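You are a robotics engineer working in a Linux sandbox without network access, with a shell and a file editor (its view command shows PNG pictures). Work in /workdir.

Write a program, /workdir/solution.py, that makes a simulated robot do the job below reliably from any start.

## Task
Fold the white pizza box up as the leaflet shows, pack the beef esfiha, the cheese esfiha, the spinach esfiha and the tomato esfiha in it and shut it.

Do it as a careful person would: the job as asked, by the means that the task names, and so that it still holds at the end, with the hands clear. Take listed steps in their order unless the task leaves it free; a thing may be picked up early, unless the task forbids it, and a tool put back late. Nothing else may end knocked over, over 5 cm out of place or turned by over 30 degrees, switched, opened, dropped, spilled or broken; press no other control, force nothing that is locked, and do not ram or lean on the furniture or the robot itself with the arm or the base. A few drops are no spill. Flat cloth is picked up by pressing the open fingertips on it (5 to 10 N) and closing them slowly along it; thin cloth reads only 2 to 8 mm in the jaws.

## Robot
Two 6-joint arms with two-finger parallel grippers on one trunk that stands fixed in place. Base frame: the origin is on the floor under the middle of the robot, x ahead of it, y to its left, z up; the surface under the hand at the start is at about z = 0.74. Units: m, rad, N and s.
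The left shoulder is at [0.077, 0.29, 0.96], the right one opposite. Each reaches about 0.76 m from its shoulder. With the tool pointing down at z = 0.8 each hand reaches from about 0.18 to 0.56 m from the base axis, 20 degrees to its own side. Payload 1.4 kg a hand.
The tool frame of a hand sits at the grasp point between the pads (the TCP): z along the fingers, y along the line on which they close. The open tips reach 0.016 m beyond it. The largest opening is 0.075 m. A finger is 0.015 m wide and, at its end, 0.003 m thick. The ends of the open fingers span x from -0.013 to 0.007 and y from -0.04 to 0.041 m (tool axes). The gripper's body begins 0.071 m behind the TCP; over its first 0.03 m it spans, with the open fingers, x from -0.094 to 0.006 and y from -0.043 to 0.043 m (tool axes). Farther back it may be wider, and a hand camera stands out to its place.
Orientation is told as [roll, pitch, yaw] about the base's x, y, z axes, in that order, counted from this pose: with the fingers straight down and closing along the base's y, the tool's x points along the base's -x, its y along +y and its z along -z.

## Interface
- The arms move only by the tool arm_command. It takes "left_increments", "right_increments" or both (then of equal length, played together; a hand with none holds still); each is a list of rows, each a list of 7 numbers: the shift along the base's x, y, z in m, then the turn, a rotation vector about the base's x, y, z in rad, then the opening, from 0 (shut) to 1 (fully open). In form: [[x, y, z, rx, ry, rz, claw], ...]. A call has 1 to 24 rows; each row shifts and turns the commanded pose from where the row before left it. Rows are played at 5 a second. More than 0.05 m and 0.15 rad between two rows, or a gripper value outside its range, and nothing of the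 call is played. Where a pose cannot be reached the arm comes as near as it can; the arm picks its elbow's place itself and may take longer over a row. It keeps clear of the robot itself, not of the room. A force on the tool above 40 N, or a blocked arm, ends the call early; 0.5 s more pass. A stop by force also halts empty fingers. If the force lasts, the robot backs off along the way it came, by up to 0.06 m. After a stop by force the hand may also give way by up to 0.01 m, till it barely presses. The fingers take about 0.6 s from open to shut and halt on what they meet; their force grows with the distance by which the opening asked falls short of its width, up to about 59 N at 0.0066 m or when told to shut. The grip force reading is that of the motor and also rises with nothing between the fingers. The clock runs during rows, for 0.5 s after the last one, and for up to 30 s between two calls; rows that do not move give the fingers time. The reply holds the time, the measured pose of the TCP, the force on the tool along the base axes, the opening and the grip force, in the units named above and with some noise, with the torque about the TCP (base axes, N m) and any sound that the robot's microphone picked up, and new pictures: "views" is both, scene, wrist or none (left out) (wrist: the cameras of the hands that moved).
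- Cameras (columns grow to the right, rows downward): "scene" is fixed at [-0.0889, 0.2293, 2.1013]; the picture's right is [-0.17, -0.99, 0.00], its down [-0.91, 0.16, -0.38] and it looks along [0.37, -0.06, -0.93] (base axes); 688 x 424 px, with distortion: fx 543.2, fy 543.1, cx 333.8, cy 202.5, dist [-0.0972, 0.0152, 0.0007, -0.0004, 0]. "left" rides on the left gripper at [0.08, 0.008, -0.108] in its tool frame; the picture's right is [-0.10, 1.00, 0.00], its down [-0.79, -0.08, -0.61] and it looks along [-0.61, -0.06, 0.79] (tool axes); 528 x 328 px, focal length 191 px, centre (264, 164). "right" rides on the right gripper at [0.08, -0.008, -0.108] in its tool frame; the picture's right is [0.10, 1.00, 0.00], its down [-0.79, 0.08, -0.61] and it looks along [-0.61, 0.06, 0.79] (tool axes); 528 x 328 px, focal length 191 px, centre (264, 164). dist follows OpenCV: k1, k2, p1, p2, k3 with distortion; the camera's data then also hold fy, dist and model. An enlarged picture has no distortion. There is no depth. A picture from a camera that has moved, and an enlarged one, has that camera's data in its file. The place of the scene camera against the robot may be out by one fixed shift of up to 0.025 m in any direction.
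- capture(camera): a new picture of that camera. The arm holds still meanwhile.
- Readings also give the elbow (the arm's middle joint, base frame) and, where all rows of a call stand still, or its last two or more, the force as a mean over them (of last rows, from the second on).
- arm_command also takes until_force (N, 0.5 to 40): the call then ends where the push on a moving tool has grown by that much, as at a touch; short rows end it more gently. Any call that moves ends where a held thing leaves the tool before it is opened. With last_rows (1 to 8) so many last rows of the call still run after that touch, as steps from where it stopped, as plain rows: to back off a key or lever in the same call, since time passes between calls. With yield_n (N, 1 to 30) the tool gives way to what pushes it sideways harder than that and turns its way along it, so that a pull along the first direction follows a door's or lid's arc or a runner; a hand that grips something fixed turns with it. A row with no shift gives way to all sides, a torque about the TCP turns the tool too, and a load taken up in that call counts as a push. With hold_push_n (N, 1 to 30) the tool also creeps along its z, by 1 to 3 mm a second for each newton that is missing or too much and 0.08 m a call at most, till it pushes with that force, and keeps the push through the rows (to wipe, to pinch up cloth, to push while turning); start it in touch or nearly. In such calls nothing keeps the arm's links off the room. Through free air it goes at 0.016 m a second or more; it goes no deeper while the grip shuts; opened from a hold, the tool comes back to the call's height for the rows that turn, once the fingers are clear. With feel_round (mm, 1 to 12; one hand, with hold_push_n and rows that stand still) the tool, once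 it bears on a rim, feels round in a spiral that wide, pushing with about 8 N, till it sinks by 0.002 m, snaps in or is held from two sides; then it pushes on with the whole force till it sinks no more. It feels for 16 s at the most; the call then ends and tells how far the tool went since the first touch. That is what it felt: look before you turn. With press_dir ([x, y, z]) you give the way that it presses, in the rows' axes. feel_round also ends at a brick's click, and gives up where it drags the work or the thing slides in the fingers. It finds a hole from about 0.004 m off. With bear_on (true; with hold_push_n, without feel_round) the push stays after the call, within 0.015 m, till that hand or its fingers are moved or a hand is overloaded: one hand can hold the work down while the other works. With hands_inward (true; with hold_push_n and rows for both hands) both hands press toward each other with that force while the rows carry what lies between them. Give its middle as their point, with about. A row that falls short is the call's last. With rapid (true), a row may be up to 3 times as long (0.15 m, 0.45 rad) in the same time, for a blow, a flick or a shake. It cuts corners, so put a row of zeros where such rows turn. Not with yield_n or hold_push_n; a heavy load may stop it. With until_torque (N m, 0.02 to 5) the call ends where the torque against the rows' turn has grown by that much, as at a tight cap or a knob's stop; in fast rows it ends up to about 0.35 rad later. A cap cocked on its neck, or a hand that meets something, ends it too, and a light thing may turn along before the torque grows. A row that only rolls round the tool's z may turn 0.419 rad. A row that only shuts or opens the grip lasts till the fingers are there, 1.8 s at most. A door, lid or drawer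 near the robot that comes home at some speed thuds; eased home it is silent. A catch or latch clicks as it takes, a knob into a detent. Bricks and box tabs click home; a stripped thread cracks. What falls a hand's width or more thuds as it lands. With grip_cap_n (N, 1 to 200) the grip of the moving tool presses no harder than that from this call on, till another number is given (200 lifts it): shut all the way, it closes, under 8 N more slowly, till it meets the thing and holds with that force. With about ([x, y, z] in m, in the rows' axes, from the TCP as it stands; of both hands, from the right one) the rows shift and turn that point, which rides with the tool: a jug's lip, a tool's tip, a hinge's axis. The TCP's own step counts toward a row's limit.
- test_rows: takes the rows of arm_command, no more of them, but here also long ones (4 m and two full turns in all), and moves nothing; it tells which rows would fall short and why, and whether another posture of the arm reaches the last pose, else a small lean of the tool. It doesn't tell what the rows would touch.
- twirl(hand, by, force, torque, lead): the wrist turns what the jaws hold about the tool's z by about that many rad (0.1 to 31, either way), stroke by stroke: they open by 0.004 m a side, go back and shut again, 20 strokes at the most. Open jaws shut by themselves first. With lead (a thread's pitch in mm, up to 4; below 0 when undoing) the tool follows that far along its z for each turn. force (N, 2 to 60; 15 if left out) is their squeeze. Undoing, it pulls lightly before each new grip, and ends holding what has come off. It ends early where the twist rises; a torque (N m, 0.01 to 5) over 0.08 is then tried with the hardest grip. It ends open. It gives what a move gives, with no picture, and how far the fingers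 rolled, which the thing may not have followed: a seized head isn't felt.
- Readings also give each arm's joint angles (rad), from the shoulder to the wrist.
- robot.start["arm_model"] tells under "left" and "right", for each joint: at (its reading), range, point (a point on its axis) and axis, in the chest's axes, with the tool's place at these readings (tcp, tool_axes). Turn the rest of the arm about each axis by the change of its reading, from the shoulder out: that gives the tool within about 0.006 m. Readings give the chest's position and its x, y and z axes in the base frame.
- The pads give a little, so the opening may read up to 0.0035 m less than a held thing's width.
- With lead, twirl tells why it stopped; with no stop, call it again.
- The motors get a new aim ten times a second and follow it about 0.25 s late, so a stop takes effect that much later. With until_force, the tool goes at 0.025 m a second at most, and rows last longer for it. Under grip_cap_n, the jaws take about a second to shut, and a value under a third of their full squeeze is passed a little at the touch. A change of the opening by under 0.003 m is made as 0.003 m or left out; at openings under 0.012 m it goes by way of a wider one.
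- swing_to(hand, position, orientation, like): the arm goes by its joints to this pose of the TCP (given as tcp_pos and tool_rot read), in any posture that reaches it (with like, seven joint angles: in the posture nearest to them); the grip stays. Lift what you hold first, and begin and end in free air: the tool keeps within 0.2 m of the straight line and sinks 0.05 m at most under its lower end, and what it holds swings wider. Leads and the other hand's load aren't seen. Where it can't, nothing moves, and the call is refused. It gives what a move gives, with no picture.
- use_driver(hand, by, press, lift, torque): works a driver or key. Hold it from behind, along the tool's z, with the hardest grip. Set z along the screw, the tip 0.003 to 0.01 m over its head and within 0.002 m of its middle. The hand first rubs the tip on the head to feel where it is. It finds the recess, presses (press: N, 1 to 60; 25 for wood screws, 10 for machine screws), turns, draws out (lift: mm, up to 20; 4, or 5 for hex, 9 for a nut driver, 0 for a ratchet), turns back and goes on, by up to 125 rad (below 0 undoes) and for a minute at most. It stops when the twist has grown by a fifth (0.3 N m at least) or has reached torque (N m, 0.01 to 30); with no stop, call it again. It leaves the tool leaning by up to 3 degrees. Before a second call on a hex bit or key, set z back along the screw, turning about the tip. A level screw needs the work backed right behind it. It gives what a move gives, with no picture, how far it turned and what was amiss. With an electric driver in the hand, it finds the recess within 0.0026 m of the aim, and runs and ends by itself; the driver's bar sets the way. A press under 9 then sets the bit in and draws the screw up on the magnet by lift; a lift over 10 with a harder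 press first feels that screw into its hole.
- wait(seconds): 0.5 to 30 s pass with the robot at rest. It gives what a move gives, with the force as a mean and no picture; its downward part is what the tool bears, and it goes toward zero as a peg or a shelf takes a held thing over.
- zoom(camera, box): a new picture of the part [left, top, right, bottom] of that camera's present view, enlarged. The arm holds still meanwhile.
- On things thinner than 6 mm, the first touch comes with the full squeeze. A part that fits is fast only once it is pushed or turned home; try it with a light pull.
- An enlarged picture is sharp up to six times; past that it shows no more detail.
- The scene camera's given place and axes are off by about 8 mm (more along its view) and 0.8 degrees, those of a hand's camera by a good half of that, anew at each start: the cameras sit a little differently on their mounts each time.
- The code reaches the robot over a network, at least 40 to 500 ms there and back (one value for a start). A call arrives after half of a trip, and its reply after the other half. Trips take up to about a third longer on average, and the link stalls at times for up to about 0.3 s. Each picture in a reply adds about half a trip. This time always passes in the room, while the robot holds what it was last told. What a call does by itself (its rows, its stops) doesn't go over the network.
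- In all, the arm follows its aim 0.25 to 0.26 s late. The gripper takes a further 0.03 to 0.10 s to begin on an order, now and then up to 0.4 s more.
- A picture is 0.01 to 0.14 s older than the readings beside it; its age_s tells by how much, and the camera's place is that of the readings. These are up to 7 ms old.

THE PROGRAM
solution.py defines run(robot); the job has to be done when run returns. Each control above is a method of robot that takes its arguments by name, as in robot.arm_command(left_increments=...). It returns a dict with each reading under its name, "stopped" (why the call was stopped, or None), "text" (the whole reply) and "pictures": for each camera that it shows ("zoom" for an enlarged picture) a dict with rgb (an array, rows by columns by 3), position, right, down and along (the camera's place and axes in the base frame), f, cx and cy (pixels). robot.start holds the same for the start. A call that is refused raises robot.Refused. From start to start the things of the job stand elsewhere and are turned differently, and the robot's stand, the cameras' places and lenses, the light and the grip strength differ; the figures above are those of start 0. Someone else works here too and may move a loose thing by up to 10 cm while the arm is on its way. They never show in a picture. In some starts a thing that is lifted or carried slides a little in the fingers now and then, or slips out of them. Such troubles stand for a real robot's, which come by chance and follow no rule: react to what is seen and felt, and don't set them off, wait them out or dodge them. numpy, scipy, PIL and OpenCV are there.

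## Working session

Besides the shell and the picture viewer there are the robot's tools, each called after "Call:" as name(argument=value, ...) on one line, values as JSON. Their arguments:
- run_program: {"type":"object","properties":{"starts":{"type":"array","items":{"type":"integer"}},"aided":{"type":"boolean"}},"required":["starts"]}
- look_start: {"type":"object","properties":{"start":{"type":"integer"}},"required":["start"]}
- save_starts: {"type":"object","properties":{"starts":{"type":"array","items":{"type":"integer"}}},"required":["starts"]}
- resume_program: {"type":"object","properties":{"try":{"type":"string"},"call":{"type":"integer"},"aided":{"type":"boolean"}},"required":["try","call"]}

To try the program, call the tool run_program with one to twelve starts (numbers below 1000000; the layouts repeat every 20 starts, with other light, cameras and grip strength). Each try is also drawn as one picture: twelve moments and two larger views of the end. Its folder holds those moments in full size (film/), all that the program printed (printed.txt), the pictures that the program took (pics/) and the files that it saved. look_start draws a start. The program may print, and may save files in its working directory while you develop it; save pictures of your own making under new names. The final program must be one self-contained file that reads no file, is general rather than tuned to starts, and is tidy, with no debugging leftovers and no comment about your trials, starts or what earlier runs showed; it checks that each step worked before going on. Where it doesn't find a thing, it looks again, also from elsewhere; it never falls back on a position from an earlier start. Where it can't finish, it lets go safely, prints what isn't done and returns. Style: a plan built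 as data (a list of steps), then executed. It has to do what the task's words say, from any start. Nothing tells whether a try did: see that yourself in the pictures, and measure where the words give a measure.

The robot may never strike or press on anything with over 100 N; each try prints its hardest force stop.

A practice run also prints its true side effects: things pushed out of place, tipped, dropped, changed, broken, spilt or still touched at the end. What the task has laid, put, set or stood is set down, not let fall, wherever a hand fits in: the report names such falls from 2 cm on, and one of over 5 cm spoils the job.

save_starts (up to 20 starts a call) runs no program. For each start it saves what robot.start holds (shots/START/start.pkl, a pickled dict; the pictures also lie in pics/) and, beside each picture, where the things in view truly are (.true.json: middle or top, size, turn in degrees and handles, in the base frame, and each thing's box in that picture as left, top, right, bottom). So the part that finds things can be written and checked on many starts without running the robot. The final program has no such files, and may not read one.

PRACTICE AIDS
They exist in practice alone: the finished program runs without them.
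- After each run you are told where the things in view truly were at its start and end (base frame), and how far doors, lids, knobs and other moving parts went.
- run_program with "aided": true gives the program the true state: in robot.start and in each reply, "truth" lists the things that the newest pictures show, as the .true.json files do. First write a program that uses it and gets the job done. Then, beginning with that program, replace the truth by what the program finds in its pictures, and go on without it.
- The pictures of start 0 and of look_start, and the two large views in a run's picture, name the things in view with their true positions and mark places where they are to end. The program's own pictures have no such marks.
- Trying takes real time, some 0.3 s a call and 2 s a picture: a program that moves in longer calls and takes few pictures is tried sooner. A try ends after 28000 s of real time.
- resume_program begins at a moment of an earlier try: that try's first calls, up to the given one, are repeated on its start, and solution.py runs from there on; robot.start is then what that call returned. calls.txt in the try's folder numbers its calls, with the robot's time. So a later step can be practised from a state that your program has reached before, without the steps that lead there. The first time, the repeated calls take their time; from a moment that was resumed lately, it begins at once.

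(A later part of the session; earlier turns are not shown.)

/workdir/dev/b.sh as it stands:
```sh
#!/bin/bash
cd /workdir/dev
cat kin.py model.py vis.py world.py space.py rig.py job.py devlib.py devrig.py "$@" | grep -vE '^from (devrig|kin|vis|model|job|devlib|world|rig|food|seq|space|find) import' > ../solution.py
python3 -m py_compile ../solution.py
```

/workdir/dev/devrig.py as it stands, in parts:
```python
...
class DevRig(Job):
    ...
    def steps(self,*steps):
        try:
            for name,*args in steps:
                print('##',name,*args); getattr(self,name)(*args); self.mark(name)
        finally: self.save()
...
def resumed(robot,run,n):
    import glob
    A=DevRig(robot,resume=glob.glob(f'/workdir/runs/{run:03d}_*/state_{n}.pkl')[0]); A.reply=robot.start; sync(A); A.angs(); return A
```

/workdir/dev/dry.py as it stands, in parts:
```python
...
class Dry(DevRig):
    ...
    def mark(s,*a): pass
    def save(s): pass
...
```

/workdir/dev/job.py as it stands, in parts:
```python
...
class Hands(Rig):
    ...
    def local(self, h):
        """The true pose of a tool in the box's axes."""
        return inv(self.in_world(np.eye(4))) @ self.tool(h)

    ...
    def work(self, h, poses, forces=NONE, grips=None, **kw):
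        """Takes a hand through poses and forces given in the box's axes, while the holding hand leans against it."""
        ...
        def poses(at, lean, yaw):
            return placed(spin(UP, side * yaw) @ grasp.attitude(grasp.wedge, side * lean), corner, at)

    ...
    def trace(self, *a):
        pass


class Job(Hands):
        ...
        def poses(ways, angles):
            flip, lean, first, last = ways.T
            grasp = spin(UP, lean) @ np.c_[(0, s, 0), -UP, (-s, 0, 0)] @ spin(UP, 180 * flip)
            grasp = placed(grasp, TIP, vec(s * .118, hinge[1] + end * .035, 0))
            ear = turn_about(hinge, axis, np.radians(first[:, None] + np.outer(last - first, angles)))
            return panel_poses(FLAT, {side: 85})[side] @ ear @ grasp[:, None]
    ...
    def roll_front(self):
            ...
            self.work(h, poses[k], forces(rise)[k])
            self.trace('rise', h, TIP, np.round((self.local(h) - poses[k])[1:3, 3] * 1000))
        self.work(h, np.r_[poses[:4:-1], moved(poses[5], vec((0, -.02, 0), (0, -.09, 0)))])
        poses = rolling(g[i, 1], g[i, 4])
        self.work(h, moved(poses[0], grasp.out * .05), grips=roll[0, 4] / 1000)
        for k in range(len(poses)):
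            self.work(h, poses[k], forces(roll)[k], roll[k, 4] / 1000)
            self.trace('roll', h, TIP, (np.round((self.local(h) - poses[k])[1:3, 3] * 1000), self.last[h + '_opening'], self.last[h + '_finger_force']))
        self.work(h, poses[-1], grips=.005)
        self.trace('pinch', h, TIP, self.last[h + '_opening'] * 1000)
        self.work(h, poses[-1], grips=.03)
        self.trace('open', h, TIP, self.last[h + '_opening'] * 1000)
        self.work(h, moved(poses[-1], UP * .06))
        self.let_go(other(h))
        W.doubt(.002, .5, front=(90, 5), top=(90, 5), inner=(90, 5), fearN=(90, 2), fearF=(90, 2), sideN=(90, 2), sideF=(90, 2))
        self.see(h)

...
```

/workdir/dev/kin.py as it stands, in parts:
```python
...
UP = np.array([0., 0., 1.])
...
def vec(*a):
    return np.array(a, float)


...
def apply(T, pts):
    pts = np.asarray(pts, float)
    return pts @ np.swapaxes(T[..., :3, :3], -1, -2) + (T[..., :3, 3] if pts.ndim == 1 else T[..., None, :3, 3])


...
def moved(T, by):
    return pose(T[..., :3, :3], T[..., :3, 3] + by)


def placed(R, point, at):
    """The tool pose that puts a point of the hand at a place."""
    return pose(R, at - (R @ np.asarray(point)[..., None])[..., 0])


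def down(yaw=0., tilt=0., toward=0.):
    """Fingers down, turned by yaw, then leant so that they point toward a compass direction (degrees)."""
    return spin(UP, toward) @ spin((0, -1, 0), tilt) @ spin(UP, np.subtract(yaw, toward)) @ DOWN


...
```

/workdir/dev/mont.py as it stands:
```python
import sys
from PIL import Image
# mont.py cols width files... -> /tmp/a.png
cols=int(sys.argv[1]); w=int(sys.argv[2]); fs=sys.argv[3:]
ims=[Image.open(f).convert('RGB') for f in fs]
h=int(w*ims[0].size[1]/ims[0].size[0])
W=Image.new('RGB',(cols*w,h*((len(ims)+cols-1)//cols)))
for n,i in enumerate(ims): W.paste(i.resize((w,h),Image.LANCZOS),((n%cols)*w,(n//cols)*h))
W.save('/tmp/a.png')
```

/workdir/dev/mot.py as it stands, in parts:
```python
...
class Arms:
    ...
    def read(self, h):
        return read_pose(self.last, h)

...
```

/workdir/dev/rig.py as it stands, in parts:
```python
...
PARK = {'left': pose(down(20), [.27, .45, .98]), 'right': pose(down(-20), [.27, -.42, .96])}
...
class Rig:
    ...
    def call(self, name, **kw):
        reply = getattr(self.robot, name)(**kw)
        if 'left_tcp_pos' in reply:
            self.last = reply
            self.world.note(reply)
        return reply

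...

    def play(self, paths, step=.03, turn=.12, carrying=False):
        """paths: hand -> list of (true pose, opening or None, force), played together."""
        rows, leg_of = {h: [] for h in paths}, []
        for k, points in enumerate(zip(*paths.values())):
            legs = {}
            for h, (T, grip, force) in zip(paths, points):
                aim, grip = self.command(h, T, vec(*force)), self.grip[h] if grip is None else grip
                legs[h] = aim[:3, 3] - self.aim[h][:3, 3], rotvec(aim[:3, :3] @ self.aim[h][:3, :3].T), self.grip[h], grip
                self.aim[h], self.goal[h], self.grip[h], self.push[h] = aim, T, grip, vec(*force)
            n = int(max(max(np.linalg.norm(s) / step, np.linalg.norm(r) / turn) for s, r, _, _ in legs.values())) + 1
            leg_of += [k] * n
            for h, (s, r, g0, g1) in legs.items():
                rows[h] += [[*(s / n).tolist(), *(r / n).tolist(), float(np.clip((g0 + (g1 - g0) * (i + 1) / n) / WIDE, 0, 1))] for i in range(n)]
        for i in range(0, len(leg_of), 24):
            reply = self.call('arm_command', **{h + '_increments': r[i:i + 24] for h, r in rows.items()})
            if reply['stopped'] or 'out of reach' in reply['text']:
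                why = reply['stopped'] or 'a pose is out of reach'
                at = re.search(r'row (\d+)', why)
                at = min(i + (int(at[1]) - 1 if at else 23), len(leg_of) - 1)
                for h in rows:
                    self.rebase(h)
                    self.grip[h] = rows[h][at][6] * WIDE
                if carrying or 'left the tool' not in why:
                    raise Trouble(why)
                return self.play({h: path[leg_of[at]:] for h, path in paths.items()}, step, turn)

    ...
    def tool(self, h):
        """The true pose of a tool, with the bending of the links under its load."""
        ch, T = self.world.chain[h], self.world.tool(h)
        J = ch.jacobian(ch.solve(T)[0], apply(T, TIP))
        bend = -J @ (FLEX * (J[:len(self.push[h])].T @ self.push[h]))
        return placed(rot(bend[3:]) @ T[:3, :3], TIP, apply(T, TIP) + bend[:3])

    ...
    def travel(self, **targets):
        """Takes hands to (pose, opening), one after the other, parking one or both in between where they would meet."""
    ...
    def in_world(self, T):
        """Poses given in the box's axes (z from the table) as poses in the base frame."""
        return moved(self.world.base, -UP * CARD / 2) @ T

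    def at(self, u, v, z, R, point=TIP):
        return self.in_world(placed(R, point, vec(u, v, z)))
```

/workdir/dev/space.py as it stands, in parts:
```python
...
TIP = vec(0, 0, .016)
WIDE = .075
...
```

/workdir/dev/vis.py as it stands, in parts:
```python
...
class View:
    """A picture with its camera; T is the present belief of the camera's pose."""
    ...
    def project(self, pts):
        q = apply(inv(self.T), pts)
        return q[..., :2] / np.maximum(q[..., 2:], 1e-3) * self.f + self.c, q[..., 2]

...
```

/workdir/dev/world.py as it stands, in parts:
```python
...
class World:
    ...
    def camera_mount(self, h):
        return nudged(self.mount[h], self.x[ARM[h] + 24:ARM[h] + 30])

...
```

Call:
resume_program(try="040_start17", call=166, aided=true)

```text
start 17: the program ran to its end; ended at 374 s after 52 calls; force stops 0; side effects: none; picture: runs/043_start17/film.png
truly, at the start (base frame, m): white pizza box middle [0.381, 0.153, 0.741], turned 14.0 degrees; beef esfiha middle [0.253, -0.211, 0.752], turned -97.0 degrees; white pizza box inside top [0.381, 0.155, 0.743], turned 14.0 degrees; cheese esfiha middle [0.327, -0.163, 0.752], turned -27.0 degrees; spinach esfiha middle [0.388, -0.227, 0.752], turned 43.0 degrees; tomato esfiha middle [0.462, -0.179, 0.752], turned 113.0 degrees; esfiha tray middle [0.358, -0.195, 0.744], turned -97.0 degrees; white pizza box left side middle [0.269, 0.125, 0.741], turned to 0.0 degrees (shut 90.0, open 0.0); white pizza box left front ear middle [0.299, 0.006, 0.741], turned to -0.0 degrees (shut 90.0, open 0.0); white pizza box front wall middle [0.41, 0.036, 0.741], turned to -0.0 degrees (shut 90.0, open 0.0); white pizza box wall top middle [0.417, 0.009, 0.741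], turned to -0.0 degrees (shut 90.0, open 0.0); white pizza box inner wall middle [0.424, -0.017, 0.741], turned to 0.0 degrees (shut 90.0, open 0.0); white pizza box left back ear middle [0.24, 0.242, 0.741], turned to 0.0 degrees (shut 90.0, open 0.0); white pizza box back wall middle [0.352, 0.27, 0.741], turned to -0.0 degrees (shut 90.0, open 0.0); white pizza box right side middle [0.494, 0.181, 0.741], turned to 0.0 degrees (shut 90.0, open 0.0); white pizza box right front ear middle [0.523, 0.062, 0.741], turned to -0.0 degrees (shut 90.0, open 0.0)
truly, at the end (base frame, m): white pizza box middle [0.398, 0.155, 0.741], turned 10.0 degrees; white pizza box inside top [0.398, 0.157, 0.743], turned 10.0 degrees; cheese esfiha middle [0.327, -0.163, 0.752], turned -27.0 degrees; spinach esfiha middle [0.388, -0.227, 0.752], turned 43.0 degrees; tomato esfiha middle [0.462, -0.179, 0.752], turned 113.0 degrees; white pizza box wall top middle [0.414, 0.063, 0.791], turned to 69.7 degrees (shut 90.0, open 0.0); white pizza box inner wall middle [0.414, 0.067, 0.768], turned to 108.4 degrees (shut 90.0, open 0.0); white pizza box front wall middle [0.415, 0.06, 0.766], turned to 89.8 degrees (shut 90.0, open 0.0); white pizza box left back ear middle [0.317, 0.238, 0.766], turned to 84.3 degrees (shut 90.0, open 0.0); white pizza box back wall middle [0.378, 0.274, 0.742], turned to 0.2 degrees (shut 90.0, open 0.0); white pizza box right front ear middle [0.476, 0.074, 0.766], turned to 89.6 degrees (shut 90.0, open 0.0); white pizza box right back ear middle [0.446, 0.266, 0.765], turned to 73.0 degrees (shut 90.0, open 0.0); white pizza box left front ear middle [0.352, 0.052, 0.766], turned to 89.6 degrees (shut 90.0, open 0.0); white pizza box left side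 middle [0.307, 0.139, 0.766], turned to 88.3 degrees (shut 90.0, open 0.0); white pizza box right side middle [0.488, 0.171, 0.766], turned to 89.9 degrees (shut 90.0, open 0.0); white pizza box lid middle [0.358, 0.388, 0.742], turned to -0.2 degrees (shut 90.0, open 0.0)
truly, parts that move: white pizza box left side turns from 90 (shut) to 0 (open) degrees: 0 at the start, 0 to 90.1 on the way, 88.3 at the end; white pizza box left front ear turns from 90 (shut) to 0 (open) degrees: -0 at the start, -0 to 108.3 on the way, 89.6 at the end; white pizza box front wall turns from 90 (shut) to 0 (open) degrees: -0 at the start, -1.2 to 92.3 on the way, 89.8 at the end; white pizza box wall top turns from 90 (shut) to 0 (open) degrees: -0 at the start, -0 to 97.5 on the way, 69.7 at the end; white pizza box inner wall turns from 90 (shut) to 0 (open) degrees: 0 at the start, 0 to 110.1 on the way, 108.4 at the end; white pizza box left back ear turns from 90 (shut) to 0 (open) degrees: 0 at the start, 0 to 84.4 on the way, 84.3 at the end; white pizza box back wall turns from 90 (shut) to 0 (open) degrees: -0 at the start, -0 to 0.2 on the way, 0.2 at the end; white pizza box right side turns from 90 (shut) to 0 (open) degrees: 0 at the start, 0 to 90.1 on the way, 89.9 at the end
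## roll_front
plan (np.float64(0.1145767340755542), array([ 0.,  1., 10., 15., 10.]), array([-4. , 36.6]))
176 see r 0.83 [-2.1 -0.2  0.   0.3] front=0(-1)
183 in r [  -0.9 -195.9    0.5] F [ -2. -10.   0.]  top=0 [-0.   0.2]
199 roll r [   4.7 -195.9   41.8] F [-3. -0.  2.] (array([-0.,  1.]), 0.0518, 0.1) top=1 front=43 sideF=81 [-0.   0.4]
200 roll r [   4.  -152.1   70.6] F [-0. -2. -1.] (array([5., 1.]), 0.0518, 0.2) inner=2 top=3 front=68 sideN=84 fearF=85 fearN=86 [-0.   0.4]
201 roll r [   3.8 -111.8   79.5] F [-2. -4.  0.] (array([4., 2.]), 0.0516, 0.1) inner=6 top=8 front=91 fearF=91 fearN=91 [-0.   0.4]
202 roll r [  4.2 -96.4  75.2] F [-4. -6.  1.] (array([7., 1.]), 0.0516, 0.0) inner=13 top=20 front=92 fearF=102 fearN=107 sideF=80 [-0.   0.4]
203 roll r [  4.6 -89.2  70. ] F [-4. -5.  3.] (array([5., 3.]), 0.0545, 0.2) top=32 [-0.   0.4]
204 roll r [  5.1 -80.5  57.7] F [-4. -4.  4.] (array([7., 2.]), 0.0547, 0.1) top=53 [-0.   0.4]
205 roll r [  5.6 -78.4  46.5] F [-2. -1.  7.] (array([5., 3.]), 0.0547, 0.8) top=58 inner=26 fearN=102 sideF=84 [-0.   0.4]
206 roll r [  6.9 -83.5  35.9] F [-5. -2.  5.] (array([1., 0.]), 0.0521, 0.8) top=85 front=86 fearF=89 fearN=89 sideN=88 sideF=88 [-0.   0.4]
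207 roll r [  6.6 -83.5  31. ] F [-2. -0.  3.] (array([-1., -0.]), 0.0442, 1.8) top=96 front=88 sideN=90 sideF=90 [-0.   0.4]
208 roll r [  7.1 -85.   27.3] F [-4. -1.  5.] (array([-2.,  1.]), 0.0365, 1.3) inner=39 [-0.   0.2]
209 roll r [  7.3 -87.3  25.2] F [-4. -1.  5.] (array([-2.,  3.]), 0.0254, 1.4) top=98 inner=52 [-0.   0.2]
STOP 210 stopped in row 1 (right hand): the held thing left the tool; the commanded pose is now the
211 roll r [  7.1 -90.6  23.2] F [-5. -4.  8.] (array([-2.,  5.]), 0.0175, 4.4) top=85 inner=79 sideN=89 [-0.   0.4]
212 roll r [  5.5 -90.8  23. ] F [-0. -2. 10.] (array([3., 6.]), 0.0132, 27.5) top=72 inner=98 front=90 [-0.   0.4]
213 pinch r [  5.4 -93.3  22.7] F [-2. -2. 10.] 8.6 inner=110 top=70 [-0.   0.4]
214 open r [  5.2 -94.1  17.4] F [-3. -3.  0.] 29.5 inner=109 [-0.   0.4]
218 see r 0.65 [ 0.1 -0.   0.  -0.3] top=70(+20) inner=108(-18)
== roll_front @call 218
```

```bash
cd /workdir/dev; grep -n -i slot vis.py | cut -c1-220; cat > e17.py <<'EOF'
def run(robot):
    A=resumed(robot,43,218); h='right'
    R=down(0,10,90)
    T=placed(R,TIP,vec(0,-.092,.053))
    A.work(h,moved(T,UP*.02),grips=0); A.work(h,T); A.trace('at',h,TIP,'')
    for f in (4,8,12,16,20,25):
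        A.work(h,moved(T,-UP*.002),-UP*f); A.trace('press',h,TIP,f)
    A.work(h,T); A.work(h,moved(T,UP*.04)); A.trace('off',h,TIP,'')
    A.call('zoom',camera=h,box=[130,60,400,230]); A.mark('pressed'); A.save()
EOF
./b.sh e17.py
```

```text
(no output)
```

Call:
resume_program(try="043_start17", call=218, aided=true)

```text
start 17: the program ran to its end; ended at 383 s after 11 calls; force stops 0; side effects: none; picture: runs/044_start17/film.png
truly, at the start (base frame, m): white pizza box middle [0.381, 0.153, 0.741], turned 14.0 degrees; beef esfiha middle [0.253, -0.211, 0.752], turned -97.0 degrees; white pizza box inside top [0.381, 0.155, 0.743], turned 14.0 degrees; cheese esfiha middle [0.327, -0.163, 0.752], turned -27.0 degrees; spinach esfiha middle [0.388, -0.227, 0.752], turned 43.0 degrees; tomato esfiha middle [0.462, -0.179, 0.752], turned 113.0 degrees; esfiha tray middle [0.358, -0.195, 0.744], turned -97.0 degrees; white pizza box left side middle [0.269, 0.125, 0.741], turned to 0.0 degrees (shut 90.0, open 0.0); white pizza box left front ear middle [0.299, 0.006, 0.741], turned to -0.0 degrees (shut 90.0, open 0.0); white pizza box front wall middle [0.41, 0.036, 0.741], turned to -0.0 degrees (shut 90.0, open 0.0); white pizza box wall top middle [0.417, 0.009, 0.741], turned to -0.0 degrees (shut 90.0, open 0.0); white pizza box inner wall middle [0.424, -0.017, 0.741], turned to 0.0 degrees (shut 90.0, open 0.0); white pizza box left back ear middle [0.24, 0.242, 0.741], turned to 0.0 degrees (shut 90.0, open 0.0); white pizza box back wall middle [0.352, 0.27, 0.741], turned to -0.0 degrees (shut 90.0, open 0.0); white pizza box right side middle [0.494, 0.181, 0.741], turned to 0.0 degrees (shut 90.0, open 0.0); white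 pizza box right front ear middle [0.523, 0.062, 0.741], turned to -0.0 degrees (shut 90.0, open 0.0)
truly, at the end (base frame, m): white pizza box middle [0.398, 0.155, 0.741], turned 10.0 degrees; white pizza box inside top [0.398, 0.157, 0.743], turned 10.0 degrees; spinach esfiha middle [0.388, -0.227, 0.752], turned 43.0 degrees; tomato esfiha middle [0.462, -0.179, 0.752], turned 113.0 degrees; white pizza box wall top middle [0.414, 0.063, 0.791], turned to 70.0 degrees (shut 90.0, open 0.0); white pizza box inner wall middle [0.413, 0.067, 0.768], turned to 107.7 degrees (shut 90.0, open 0.0); white pizza box front wall middle [0.415, 0.06, 0.766], turned to 89.7 degrees (shut 90.0, open 0.0); white pizza box left back ear middle [0.317, 0.238, 0.766], turned to 84.3 degrees (shut 90.0, open 0.0); white pizza box back wall middle [0.378, 0.274, 0.742], turned to 0.1 degrees (shut 90.0, open 0.0); white pizza box left front ear middle [0.352, 0.052, 0.766], turned to 89.6 degrees (shut 90.0, open 0.0); white pizza box right back ear middle [0.446, 0.266, 0.765], turned to 73.0 degrees (shut 90.0, open 0.0); white pizza box right front ear middle [0.476, 0.074, 0.766], turned to 89.6 degrees (shut 90.0, open 0.0); white pizza box left side middle [0.307, 0.139, 0.766], turned to 88.3 degrees (shut 90.0, open 0.0); white pizza box right side middle [0.488, 0.171, 0.766], turned to 89.9 degrees (shut 90.0, open 0.0); white pizza box lid middle [0.358, 0.388, 0.742], turned to -0.2 degrees (shut 90.0, open 0.0); white pizza box left lid wing middle [0.253, 0.373, 0.742], turned to 0.0 degrees (shut 90.0, open 0.0)
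truly, parts that move: white pizza box left side turns from 90 (shut) to 0 (open) degrees: 0 at the start, 0 to 90.1 on the way, 88.3 at the end; white pizza box left front ear turns from 90 (shut) to 0 (open) degrees: -0 at the start, -0 to 108.3 on the way, 89.6 at the end; white pizza box front wall turns from 90 (shut) to 0 (open) degrees: -0 at the start, -1.2 to 92.3 on the way, 89.7 at the end; white pizza box wall top turns from 90 (shut) to 0 (open) degrees: -0 at the start, -0 to 97.5 on the way, 70 at the end; white pizza box inner wall turns from 90 (shut) to 0 (open) degrees: 0 at the start, 0 to 110.1 on the way, 107.7 at the end; white pizza box left back ear turns from 90 (shut) to 0 (open) degrees: 0 at the start, 0 to 84.3 on the way, 84.3 at the end; white pizza box back wall turns from 90 (shut) to 0 (open) degrees: -0 at the start, -0 to 0.2 on the way, 0.1 at the end; white pizza box right side turns from 90 (shut) to 0 (open) degrees: 0 at the start, 0 to 90.1 on the way, 89.9 at the end
220 at r [  0.3 -92.6  54. ] F [8. 4. 2.]   [0. 0.]
221 press r [ -0.2 -92.2  52.9] F [-6. -5.  6.] 4  [0. 0.]
222 press r [ -0.5 -92.   53.4] F [ 5.  2. 10.] 8  [0. 0.]
223 press r [ -0.3 -92.   53.6] F [ 3.  2. 16.] 12  [0. 0.]
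224 press r [ -0.3 -91.5  54.4] F [ 2.  0. 20.] 16  [0. 0.]
225 press r [ -0.  -91.7  54.8] F [-3. -2. 22.] 20  [0. 0.]
226 press r [ -0.8 -91.6  54.3] F [-3. -2. 25.] 25  [0. 0.]
228 off r [  9.5 -84.9  93. ] F [-4. -3. -1.]   [0. 0.]
== pressed @call 229
```

```bash
cd /workdir/dev; ls ../runs/044_start17/pics; python3 - <<'EOF'
import pickle
l=pickle.load(open('../runs/044_start17/log.pkl','rb'))
for t in l[-2][3]['truth']:
    if 'wall' in t['name'] or 'inside' in t['name'] or t['name']=='white pizza box': print(str(t)[:420])
EOF
sed -n 1,60p vis.py | grep -n -iE "hole|slit|HOLES" | cut -c1-200; python3 mont.py 1 900 ../runs/044_start17/pics/*zoom*.png
```

```text
261_right.json
261_right.png
272_zoom.json
272_zoom.png
{'name': 'white pizza box', 'centre': [0.398, 0.155, 0.741], 'size': [0.183, 0.193, 0.003], 'yaw': 10.0, 'tilt': 0, 'foot_top_z': [0.74, 0.743]}
{'name': 'white pizza box inside', 'top': [0.398, 0.157, 0.743], 'size': [0.156, 0.156], 'yaw': 10.0}
{'name': 'white pizza box wall top', 'centre': [0.414, 0.063, 0.791], 'moves': 'turns', 'axis': [-0.99, -0.17, 0.0], 'pivot': [0.415, 0.06, 0.79], 'now': 70.0, 'shut_open': [90.0, 0.0]}
{'name': 'white pizza box inner wall', 'centre': [0.413, 0.067, 0.768], 'handles': [[0.413, 0.068, 0.753]], 'moves': 'turns', 'axis': [-0.99, -0.17, 0.0], 'pivot': [0.414, 0.066, 0.792], 'now': 107.7, 'shut_open': [90.0, 0.0]}
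{'name': 'white pizza box front wall', 'centre': [0.415, 0.06, 0.766], 'moves': 'turns', 'axis': [-0.99, -0.17, 0.0], 'pivot': [0.415, 0.06, 0.741], 'now': 89.7, 'shut_open': [90.0, 0.0]}
{'name': 'white pizza box back wall', 'centre': [0.378, 0.274, 0.742], 'moves': 'turns', 'axis': [0.99, 0.17, 0.0], 'pivot': [0.382, 0.25, 0.741], 'now': 0.1, 'shut_open': [90.0, 0.0]}
```

View /tmp/a.png

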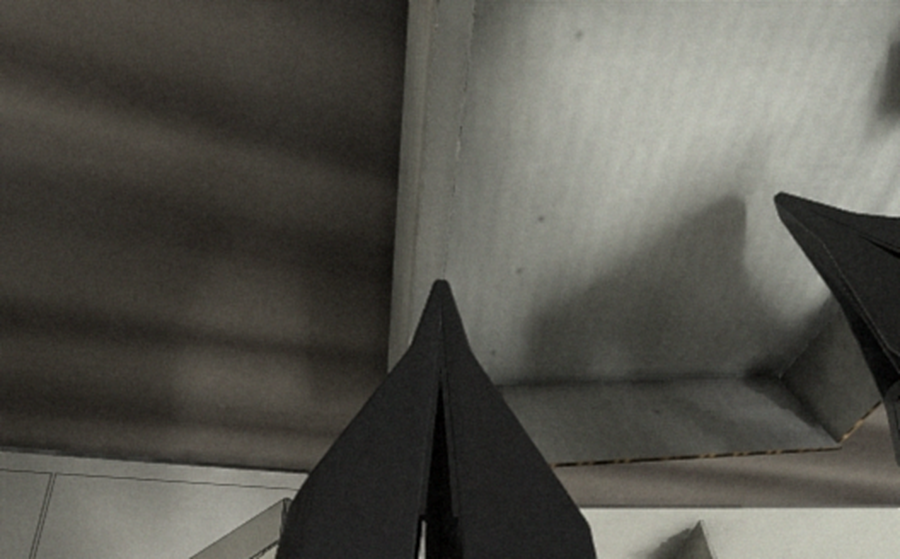

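```bash
cd /workdir/dev; sed -n 38,112p vis.py
```

```text
    def nearness(self):
        """Distance to the nearest edge, for 16 directions of the way from bright to dark."""
        if self._near is None:
            g = np.log(cv2.GaussianBlur(self.gray, (0, 0), .8))
            gx, gy = cv2.Sobel(g, cv2.CV_32F, 1, 0) / 8, cv2.Sobel(g, cv2.CV_32F, 0, 1) / 8
            edge = (cv2.Canny(np.int16(gx * 4000), np.int16(gy * 4000), 50, 110, L2gradient=True) > 0) & ~self.hidden
            way = np.arctan2(-gy, -gx)
            self._near = np.array([cv2.distanceTransform(np.uint8(~(edge & (np.cos(way - a) > .92))), cv2.DIST_L2, 3)
                                   for a in np.arange(16) * np.pi / 8])
        return self._near


def _rim_points(step=.006):
    """Points along the cut edges of the card: panel, place, outward direction."""
    names, pts, outs = [], [], []
    loops = [(k, p[3], 1) for k, p in PANELS.items()]
    loops += [('base', vec((a, -92), (b, -92), (b, -87.7), (a, -87.7)) / 1000, -1) for a, b in ((32, 68.2), (-68.2, -32))]
    for name, o, sign in loops:
        nxt = np.roll(o, -1, 0)
        sign *= np.sign((o[:, 0] * nxt[:, 1] - o[:, 1] * nxt[:, 0]).sum())
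        kin = [k for k, p in PANELS.items() if p[0] == name or k == PANELS[name][0]]
        for a, b in zip(o, nxt):
            length = np.linalg.norm(b - a)
            n = max(1, int(round(length / step)))
            out = sign * vec((b - a)[1], -(b - a)[0]) / length
            for t in (np.arange(n) + .5) / n if length > .004 else []:
                p = a + t * (b - a)
                if not any(inside(PANELS[k][3], p[None] + out * .0008)[0] for k in kin):
                    names.append(name), pts.append([*p, 0]), outs.append([*out, 0])
    return np.array(names), np.array(pts), np.array(outs)


def inside(outline, pts):
    a, b = outline, np.roll(outline, -1, 0)
    x, y = pts[:, :1], pts[:, 1:2]
    cross = (a[:, 1] > y) != (b[:, 1] > y)
    at = a[:, 0] + (y - a[:, 1]) * (b[:, 0] - a[:, 0]) / (b[:, 1] - a[:, 1] + 1e-12)
    return (cross & (x < at)).sum(1) % 2 == 1


RIM_PANEL, RIM_POINT, RIM_OUT = _rim_points()


def _lineage(name):
    return [] if name == 'base' else [name] + _lineage(PANELS[name][0])


RIM_MOVED_BY = np.array([[k in _lineage(n) for k in FOLDS] for n in RIM_PANEL])


def card_along(poses, eye, pts):
    """For the ray from the eye through each point: where (1 = at the point) it meets each panel, or inf."""
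    out = np.full((len(pts), len(poses)), np.inf)
    for j, (name, T) in enumerate(poses.items()):
        e, q = apply(inv(T), eye), apply(inv(T), pts)
        t = e[2] / (e[2] - q[:, 2] + 1e-12)
        hit = (t > 0) & inside(PANELS[name][3], e[:2] + t[:, None] * (q[:, :2] - e[:2]))
        out[hit, j] = t[hit]
    return out


def rim_in_view(view, base, angles):
    """The card's edges as this view should show them, with how they move with the camera, the box and its folds."""
    poses = panel_poses(base, angles)
    eye = view.T[:3, 3]
    P, out, up = np.zeros((3,) + RIM_POINT.shape)
    own = np.zeros((len(P), len(poses)), bool)
    for j, (name, T) in enumerate(poses.items()):
        m = own[:, j] = RIM_PANEL == name
        P[m], out[m], up[m] = apply(T, RIM_POINT[m]), RIM_OUT[m] @ T[:3, :3].T, T[:3, 2]
    ray = P - eye
    dist = np.linalg.norm(ray, axis=1)
    across = np.cross(ray, np.cross(out, up))
    across *= (np.sign((across * out).sum(1)) / np.linalg.norm(across, axis=1))[:, None]
```

```bash
cd /workdir/dev; python3 - <<'EOF'
s=open('rig.py').read()
s=s.replace("def play(self, paths, step=.03, turn=.12, carrying=False):","def play(self, paths, step=.03, turn=.12, carrying=False, **kw):")
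s=s.replace("for h, r in rows.items()})","for h, r in rows.items()}, **kw)").replace("paths.items()}, step, turn)","paths.items()}, step, turn, **kw)")
open('rig.py','w').write(s)
EOF
cat > e17.py <<'EOF'
def run(robot):
    A=resumed(robot,44,229); h='right'
    R=down(0,0,90)
    T=placed(R,TIP,vec(0,-.0932,.024))
    tr=lambda t:A.trace(t,h,TIP,(A.last[h+'_opening'],A.last[h+'_finger_force']))
    A.work(h,moved(T,UP*.05),grips=.03); A.work(h,T); tr('at')
    A.work(h,T,grips=0,grip_cap_n=18); tr('pinch')
    for f in (5,10,15,20,25):
        A.work(h,moved(T,-UP*f*.0003),-UP*f); tr('press%d'%f)
    A.work(h,A.local(h)); A.work(h,A.local(h),grips=.03,grip_cap_n=200); A.work(h,moved(T,UP*.06)); tr('off')
    A.mark('pressed'); A.save()
EOF
./b.sh e17.py
```

```text
(no output)
```

Call:
resume_program(try="044_start17", call=229, aided=true)

```text
start 17: the program crashed; ended at 385 s after 1 calls; force stops 1, the hardest at 40 N; side effects: none; picture: runs/045_start17/film.png
truly, at the start (base frame, m): white pizza box middle [0.381, 0.153, 0.741], turned 14.0 degrees; beef esfiha middle [0.253, -0.211, 0.752], turned -97.0 degrees; white pizza box inside top [0.381, 0.155, 0.743], turned 14.0 degrees; cheese esfiha middle [0.327, -0.163, 0.752], turned -27.0 degrees; spinach esfiha middle [0.388, -0.227, 0.752], turned 43.0 degrees; tomato esfiha middle [0.462, -0.179, 0.752], turned 113.0 degrees; esfiha tray middle [0.358, -0.195, 0.744], turned -97.0 degrees; white pizza box left side middle [0.269, 0.125, 0.741], turned to 0.0 degrees (shut 90.0, open 0.0); white pizza box left front ear middle [0.299, 0.006, 0.741], turned to -0.0 degrees (shut 90.0, open 0.0); white pizza box front wall middle [0.41, 0.036, 0.741], turned to -0.0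 degrees (shut 90.0, open 0.0); white pizza box wall top middle [0.417, 0.009, 0.741], turned to -0.0 degrees (shut 90.0, open 0.0); white pizza box inner wall middle [0.424, -0.017, 0.741], turned to 0.0 degrees (shut 90.0, open 0.0); white pizza box left back ear middle [0.24, 0.242, 0.741], turned to 0.0 degrees (shut 90.0, open 0.0); white pizza box back wall middle [0.352, 0.27, 0.741], turned to -0.0 degrees (shut 90.0, open 0.0); white pizza box right side middle [0.494, 0.181, 0.741], turned to 0.0 degrees (shut 90.0, open 0.0); white pizza box right front ear middle [0.523, 0.062, 0.741], turned to -0.0 degrees (shut 90.0, open 0.0)
truly, at the end (base frame, m): white pizza box middle [0.398, 0.151, 0.741], turned 10.0 degrees; white pizza box inside top [0.397, 0.153, 0.743], turned 10.0 degrees; spinach esfiha middle [0.388, -0.227, 0.752], turned 43.0 degrees; tomato esfiha middle [0.462, -0.179, 0.752], turned 113.0 degrees; white pizza box wall top middle [0.413, 0.059, 0.791], turned to 69.8 degrees (shut 90.0, open 0.0); white pizza box inner wall middle [0.413, 0.063, 0.768], turned to 107.8 degrees (shut 90.0, open 0.0); white pizza box front wall middle [0.414, 0.056, 0.766], turned to 89.7 degrees (shut 90.0, open 0.0); white pizza box left front ear middle [0.351, 0.049, 0.766], turned to 89.6 degrees (shut 90.0, open 0.0); white pizza box left back ear middle [0.317, 0.235, 0.766], turned to 84.2 degrees (shut 90.0, open 0.0); white pizza box back wall middle [0.378, 0.27, 0.741], turned to 0.0 degrees (shut 90.0, open 0.0); white pizza box right back ear middle [0.446, 0.262, 0.765], turned to 73.0 degrees (shut 90.0, open 0.0); white pizza box left side middle [0.307, 0.136, 0.766], turned to 88.3 degrees (shut 90.0, open 0.0); white pizza box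 right side middle [0.488, 0.167, 0.766], turned to 89.9 degrees (shut 90.0, open 0.0); white pizza box lid middle [0.358, 0.384, 0.741], turned to -0.0 degrees (shut 90.0, open 0.0); white pizza box left lid wing middle [0.253, 0.37, 0.742], turned to 0.0 degrees (shut 90.0, open 0.0); pizza box leaflet middle [0.651, -0.056, 0.873], turned -91.0 degrees
truly, parts that move: white pizza box left side turns from 90 (shut) to 0 (open) degrees: 0 at the start, 0 to 88.3 on the way, 88.3 at the end; white pizza box left front ear turns from 90 (shut) to 0 (open) degrees: -0 at the start, -0 to 89.6 on the way, 89.6 at the end; white pizza box front wall turns from 90 (shut) to 0 (open) degrees: -0 at the start, -0 to 89.8 on the way, 89.7 at the end; white pizza box wall top turns from 90 (shut) to 0 (open) degrees: -0 at the start, -0 to 70.2 on the way, 69.8 at the end; white pizza box inner wall turns from 90 (shut) to 0 (open) degrees: 0 at the start, 0 to 108.4 on the way, 107.8 at the end; white pizza box left back ear turns from 90 (shut) to 0 (open) degrees: 0 at the start, 0 to 84.3 on the way, 84.2 at the end; white pizza box back wall turns from 90 (shut) to 0 (open) degrees: -0 at the start, -0 to 0.2 on the way, 0 at the end; white pizza box right side turns from 90 (shut) to 0 (open) degrees: 0 at the start, 0 to 89.9 on the way, 89.9 at the end
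STOP 230 stopped in row 2 (right hand): the force on the tool passed its limit at 40 N (the reading
HEARD 230 right : row 1 (row 1: the arm can't take that pose from this posture; short by 0.009 m and 0.07 rad)
Traceback (most recent call last):
  File "solution.py", line 1234, in run
    A.work(h,moved(T,UP*.05),grips=.03); A.work(h,T); tr('at')
    ~~~~~~^^^^^^^^^^^^^^^^^^^^^^^^^^^^^
  File "solution.py", line 958, in work
    self.play(paths, **kw)
    ~~~~~~~~~^^^^^^^^^^^^^
  File "solution.py", line 744, in play
    raise Trouble(why)
<run_path>.Trouble: stopped in row 2 (right hand): the force on the tool passed its limit at 40 N (the readings are from after the stop); the commanded pose is now the measured one
```

```bash
cd /workdir/dev; sed -i 's/R=down(0,0,90)/R=down(0,15,0)/' e17.py; ./b.sh e17.py
```

```text
(no output)
```

Call:
resume_program(try="044_start17", call=229, aided=true)

```text
start 17: the program crashed; ended at 390 s after 6 calls; force stops 1, the hardest at 44 N; side effects: esfiha box front is still touched; esfiha box roll is still touched; esfiha box inner is still touched; picture: runs/046_start17/film.png
truly, at the start (base frame, m): white pizza box middle [0.381, 0.153, 0.741], turned 14.0 degrees; beef esfiha middle [0.253, -0.211, 0.752], turned -97.0 degrees; white pizza box inside top [0.381, 0.155, 0.743], turned 14.0 degrees; cheese esfiha middle [0.327, -0.163, 0.752], turned -27.0 degrees; spinach esfiha middle [0.388, -0.227, 0.752], turned 43.0 degrees; tomato esfiha middle [0.462, -0.179, 0.752], turned 113.0 degrees; esfiha tray middle [0.358, -0.195, 0.744], turned -97.0 degrees; white pizza box left side middle [0.269, 0.125, 0.741], turned to 0.0 degrees (shut 90.0, open 0.0); white pizza box left front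 ear middle [0.299, 0.006, 0.741], turned to -0.0 degrees (shut 90.0, open 0.0); white pizza box front wall middle [0.41, 0.036, 0.741], turned to -0.0 degrees (shut 90.0, open 0.0); white pizza box wall top middle [0.417, 0.009, 0.741], turned to -0.0 degrees (shut 90.0, open 0.0); white pizza box inner wall middle [0.424, -0.017, 0.741], turned to 0.0 degrees (shut 90.0, open 0.0); white pizza box left back ear middle [0.24, 0.242, 0.741], turned to 0.0 degrees (shut 90.0, open 0.0); white pizza box back wall middle [0.352, 0.27, 0.741], turned to -0.0 degrees (shut 90.0, open 0.0); white pizza box right side middle [0.494, 0.181, 0.741], turned to 0.0 degrees (shut 90.0, open 0.0); white pizza box right front ear middle [0.523, 0.062, 0.741], turned to -0.0 degrees (shut 90.0, open 0.0)
truly, at the end (base frame, m): white pizza box middle [0.399, 0.155, 0.742], turned 10.0 degrees; white pizza box inside top [0.398, 0.156, 0.743], turned 10.0 degrees; cheese esfiha middle [0.327, -0.163, 0.752], turned -27.0 degrees; spinach esfiha middle [0.388, -0.227, 0.752], turned 43.0 degrees; tomato esfiha middle [0.462, -0.179, 0.752], turned 113.0 degrees; white pizza box wall top middle [0.416, 0.057, 0.792], turned to 54.2 degrees (shut 90.0, open 0.0); white pizza box inner wall middle [0.412, 0.077, 0.778], turned to 84.0 degrees (shut 90.0, open 0.0); white pizza box front wall middle [0.416, 0.057, 0.766], turned to 84.2 degrees (shut 90.0, open 0.0); white pizza box left back ear middle [0.318, 0.238, 0.766], turned to 84.3 degrees (shut 90.0, open 0.0); white pizza box back wall middle [0.378, 0.274, 0.742], turned to -0.3 degrees (shut 90.0, open 0.0); white pizza box right back ear middle [0.446, 0.266, 0.766], turned to 73.0 degrees (shut 90.0, open 0.0); white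 pizza box left side middle [0.308, 0.139, 0.766], turned to 89.3 degrees (shut 90.0, open 0.0); white pizza box right side middle [0.489, 0.171, 0.766], turned to 89.7 degrees (shut 90.0, open 0.0); white pizza box lid middle [0.358, 0.387, 0.742], turned to 0.1 degrees (shut 90.0, open 0.0); white pizza box left lid wing middle [0.253, 0.372, 0.742], turned to 0.0 degrees (shut 90.0, open 0.0); pizza box leaflet middle [0.651, -0.056, 0.873], turned -91.0 degrees
truly, parts that move: white pizza box left side turns from 90 (shut) to 0 (open) degrees: 0 at the start, 0 to 89.3 on the way, 89.3 at the end; white pizza box left front ear turns from 90 (shut) to 0 (open) degrees: -0 at the start, -0 to 89.6 on the way, 89.2 at the end; white pizza box front wall turns from 90 (shut) to 0 (open) degrees: -0 at the start, -0 to 89.7 on the way, 84.2 at the end; white pizza box wall top turns from 90 (shut) to 0 (open) degrees: -0 at the start, -0 to 70 on the way, 54.2 at the end; white pizza box inner wall turns from 90 (shut) to 0 (open) degrees: 0 at the start, 0 to 107.7 on the way, 84 at the end; white pizza box left back ear turns from 90 (shut) to 0 (open) degrees: 0 at the start, 0 to 84.3 on the way, 84.3 at the end; white pizza box back wall turns from 90 (shut) to 0 (open) degrees: -0 at the start, -1.1 to 0.1 on the way, -0.3 at the end; white pizza box right side turns from 90 (shut) to 0 (open) degrees: 0 at the start, 0 to 89.9 on the way, 89.7 at the end
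231 at r [ -6.5 -99.2  28.8] F [ 2.  2. 12.] (0.0298, 0.4)  [0. 0.]
232 pinch r [  7.9 -97.3  43.6] F [-1. -2. 27.] (0.0132, 11.4) top=54 inner=84 front=84 [0. 0.]
233 press5 r [  7.4 -97.8  39.4] F [-1. -2. 31.] (0.0132, 11.6)  [0. 0.]
234 press10 r [  7.9 -97.4  39.7] F [-2. -1. 37.] (0.013, 11.4) back=-1 [0. 0.]
STOP 235 stopped in row 1 (right hand): the force on the tool passed its limit at 44 N (the reading
Traceback (most recent call last):
  File "solution.py", line 1237, in run
    A.work(h,moved(T,-UP*f*.0003),-UP*f); tr('press%d'%f)
    ~~~~~~^^^^^^^^^^^^^^^^^^^^^^^^^^^^^^
  File "solution.py", line 958, in work
    self.play(paths, **kw)
    ~~~~~~~~~^^^^^^^^^^^^^
  File "solution.py", line 744, in play
    raise Trouble(why)
<run_path>.Trouble: stopped in row 1 (right hand): the force on the tool passed its limit at 44 N (the readings are from after the stop); the commanded pose is now the measured one
```

```bash
cd /workdir/dev; python3 - <<'EOF'
import pickle,numpy as np
np.set_printoptions(precision=3,suppress=True,linewidth=200)
for r in('044','046'):
  l=pickle.load(open(f'../runs/{r}_start17/log.pkl','rb'))
  for e in l[-3:] if r=='044' else l[:3]:
    if 'right_tcp_pos' in e[3]: print(e[0],e[3]['right_tcp_pos'],e[6]['right'][:3,3],e[3]['right_joint angles'],e[3]['right_force'],e[3]['right_torque'],e[3]['left_force'])
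EOF
ls ../runs/046_start17/film; python3 mont.py 2 600 $(ls ../runs/046_start17/film/* | sed -n '4p;10p')
```

```text
227 [0.4157, 0.0807, 0.8146] [0.416 0.081 0.814] [0.724, 1.189, 0.0, 0.646, 1.147, 1.422, 0.597] [-6.4, -5.3, 0.4] [0.02, 0.01, 0.02] [0.5, -0.4, -1.0]
228 [0.4246, 0.0901, 0.8545] [0.417 0.082 0.853] [0.728, 1.248, 0.0, 0.372, 1.311, 1.426, 0.595] [-3.7, -4.0, -0.6] [0.25, -0.2, 0.04] [0.8, 0.2, -0.7]
00_383s.png
01_383s.png
02_383s.png
03_383s.png
04_383s.png
05_383s.png
06_390s.png
07_390s.png
08_390s.png
09_390s.png
10_390s.png
11_390s.pngTraceback (most recent call last):
  File "<stdin>", line 4, in <module>
FileNotFoundError: [Errno 2] No such file or directory: '../runs/046_start17/log.pkl'
```

View /tmp/a.png

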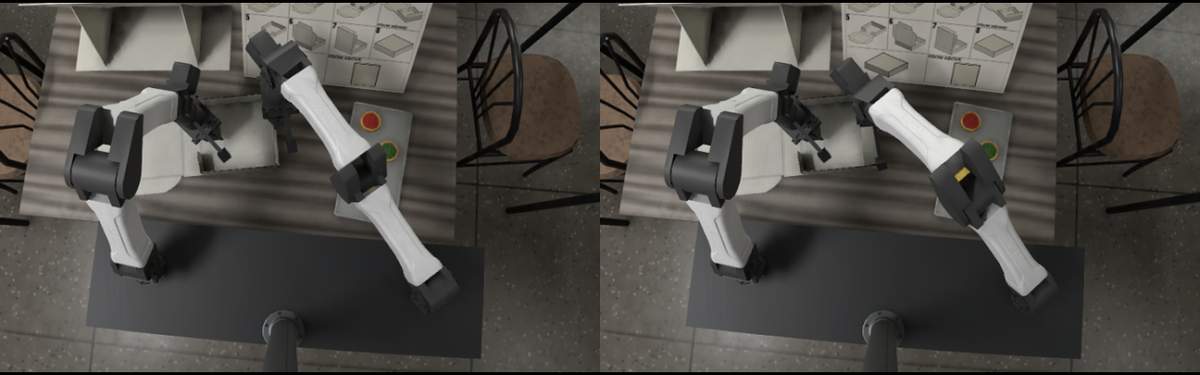

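```bash
cd /workdir/dev; python3 - <<'EOF'
s=open('job.py').read()
a=s.index("        self.work(h, poses[-1], grips=.005)"); b=s.index("        self.work(h, moved(poses[-1], UP * .06))")
s=s[:a]+'''        self.work(h, moved(poses[-1], UP * .005), grips=.0045)
        self.trace('pinch', h, TIP, self.last[h + '_opening'] * 1000)
        self.mark('pinched')
        for grip, force in ((.008, 0), (.008, 10), (.008, 16), (.008, 22), (.011, 22)):
            self.work(h, poses[-1], -UP * force, grips=grip)
            self.trace('down', h, TIP, (force, self.last[h + '_opening'] * 1000, self.last[h + '_finger_force']))
        self.work(h, poses[-1])
        self.work(h, poses[-1], grips=.03)
        self.trace('open', h, TIP, self.last[h + '_opening'] * 1000)
'''+s[b:]
open('job.py','w').write(s)
EOF
cat > e13.py <<'EOF'
def run(robot):
    A=resumed(robot,40,166); A.mute=('felt','prise','rise','roll')
    A.steps(('roll_front',))
EOF
./b.sh e13.py
```

```text
(no output)
```

Call:
resume_program(try="040_start17", call=166, aided=true)

```text
start 17: the program ran to its end; ended at 378 s after 57 calls; force stops 0; side effects: none; picture: runs/047_start17/film.png
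truly, at the start (base frame, m): white pizza box middle [0.381, 0.153, 0.741], turned 14.0 degrees; beef esfiha middle [0.253, -0.211, 0.752], turned -97.0 degrees; white pizza box inside top [0.381, 0.155, 0.743], turned 14.0 degrees; cheese esfiha middle [0.327, -0.163, 0.752], turned -27.0 degrees; spinach esfiha middle [0.388, -0.227, 0.752], turned 43.0 degrees; tomato esfiha middle [0.462, -0.179, 0.752], turned 113.0 degrees; esfiha tray middle [0.358, -0.195, 0.744], turned -97.0 degrees; white pizza box left side middle [0.269, 0.125, 0.741], turned to 0.0 degrees (shut 90.0, open 0.0); white pizza box left front ear middle [0.299, 0.006, 0.741], turned to -0.0 degrees (shut 90.0, open 0.0); white pizza box front wall middle [0.41, 0.036, 0.741], turned to -0.0 degrees (shut 90.0, open 0.0); white pizza box wall top middle [0.417, 0.009, 0.741], turned to -0.0 degrees (shut 90.0, open 0.0); white pizza box inner wall middle [0.424, -0.017, 0.741], turned to 0.0 degrees (shut 90.0, open 0.0); white pizza box left back ear middle [0.24, 0.242, 0.741], turned to 0.0 degrees (shut 90.0, open 0.0); white pizza box back wall middle [0.352, 0.27, 0.741], turned to -0.0 degrees (shut 90.0, open 0.0); white pizza box right side middle [0.494, 0.181, 0.741], turned to 0.0 degrees (shut 90.0, open 0.0); white pizza box right front ear middle [0.523, 0.062, 0.741], turned to -0.0 degrees (shut 90.0, open 0.0)
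truly, at the end (base frame, m): white pizza box middle [0.398, 0.155, 0.741], turned 10.0 degrees; white pizza box inside top [0.398, 0.157, 0.743], turned 10.0 degrees; spinach esfiha middle [0.388, -0.227, 0.752], turned 43.0 degrees; tomato esfiha middle [0.462, -0.179, 0.752], turned 113.0 degrees; white pizza box wall top middle [0.414, 0.063, 0.791], turned to 69.7 degrees (shut 90.0, open 0.0); white pizza box inner wall middle [0.413, 0.067, 0.768], turned to 108.5 degrees (shut 90.0, open 0.0); white pizza box front wall middle [0.415, 0.06, 0.766], turned to 89.8 degrees (shut 90.0, open 0.0); white pizza box left back ear middle [0.317, 0.238, 0.766], turned to 84.3 degrees (shut 90.0, open 0.0); white pizza box back wall middle [0.378, 0.274, 0.742], turned to 0.2 degrees (shut 90.0, open 0.0); white pizza box right front ear middle [0.475, 0.073, 0.766], turned to 89.6 degrees (shut 90.0, open 0.0); white pizza box right back ear middle [0.446, 0.266, 0.765], turned to 73.0 degrees (shut 90.0, open 0.0); white pizza box left front ear middle [0.352, 0.052, 0.766], turned to 89.6 degrees (shut 90.0, open 0.0); white pizza box left side middle [0.307, 0.139, 0.766], turned to 88.3 degrees (shut 90.0, open 0.0); white pizza box right side middle [0.488, 0.17, 0.766], turned to 90.0 degrees (shut 90.0, open 0.0); white pizza box lid middle [0.358, 0.388, 0.742], turned to -0.2 degrees (shut 90.0, open 0.0); white pizza box left lid wing middle [0.253, 0.373, 0.742], turned to 0.0 degrees (shut 90.0, open 0.0)
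truly, parts that move: white pizza box left side turns from 90 (shut) to 0 (open) degrees: 0 at the start, 0 to 90.1 on the way, 88.3 at the end; white pizza box left front ear turns from 90 (shut) to 0 (open) degrees: -0 at the start, -0 to 108.6 on the way, 89.6 at the end; white pizza box front wall turns from 90 (shut) to 0 (open) degrees: -0 at the start, -1.2 to 92.3 on the way, 89.8 at the end; white pizza box wall top turns from 90 (shut) to 0 (open) degrees: -0 at the start, -0 to 97.3 on the way, 69.7 at the end; white pizza box inner wall turns from 90 (shut) to 0 (open) degrees: 0 at the start, 0 to 110 on the way, 108.5 at the end; white pizza box left back ear turns from 90 (shut) to 0 (open) degrees: 0 at the start, 0 to 84.4 on the way, 84.3 at the end; white pizza box back wall turns from 90 (shut) to 0 (open) degrees: -0 at the start, -0 to 0.2 on the way, 0.2 at the end; white pizza box right side turns from 90 (shut) to 0 (open) degrees: 0 at the start, 0 to 90.1 on the way, 90 at the end
## roll_front
plan (np.float64(0.1145767340755542), array([ 0.,  1., 10., 15., 10.]), array([-4. , 36.6]))
176 see r 0.83 [-2.1 -0.1  0.   0.1] front=0(-1)
183 in r [  -0.8 -195.8    0.6] F [ -4. -12.   0.]  top=0 [-0.   0.1]
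212 pinch r [  6.4 -89.9  24.2] F [-7. -6.  1.] 14.9 top=77 inner=90 front=90 fearF=90 fearN=90 sideN=89 sideF=90 [-0.   0.3]
== pinched @call 212
213 down r [  6.2 -90.7  22.9] F [-3. -4.  7.] (0, 13.0, 30.9) inner=99 top=72 [-0.   0.3]
214 down r [  6.7 -90.4  24.2] F [ 1. -1. 17.] (10, 12.200000000000001, 32.5) inner=101 [-0.   0.3]
215 down r [  6.7 -90.5  24. ] F [-0. -2. 24.] (16, 11.5, 28.8) inner=103 top=70 [-0.   0.3]
216 down r [  5.9 -91.2  23.3] F [-1. -3. 29.] (22, 11.5, 27.5) inner=104 [-0.   0.3]
217 down r [  6.  -92.5  23.6] F [-1. -1. 28.] (22, 8.4, 60.4) inner=110 [-0.   0.3]
219 open r [  5.8 -93.3  21.1] F [-1. -1.  2.] 30.5 inner=109 [-0.   0.1]
223 see r 0.71 [0.8 0.9 0.  0. ] top=70(+20) inner=108(-18) front=90(-2) sideN=88(+3)
== roll_front @call 223
```

```bash
cd /workdir/dev; cat >> devrig.py <<'EOF'

def peek(A,h,p,half=25):
    v=View(A.call('capture',camera=h)['pictures'][h]); v.T=A.world.tool(h)@A.world.camera_mount(h)
    x,y=v.project(apply(A.in_world(np.eye(4)),np.array([p])))[0][0]
    return A.call('zoom',camera=h,box=[int(x-half*1.6),int(y-half),int(x+half*1.6),int(y+half)])['pictures']['zoom']
EOF
cat > e17.py <<'EOF'
def run(robot):
    A=resumed(robot,47,223); h='left'
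    A.travel(right=(PARK['right'],WIDE),left=(A.at(0,.0,.03,down(-90,15,-90)),WIDE))
    peek(A,h,(.05,-.088,.003)); peek(A,h,(-.05,-.088,.003)); A.save()
EOF
./b.sh e17.py
```

```text
(no output)
```

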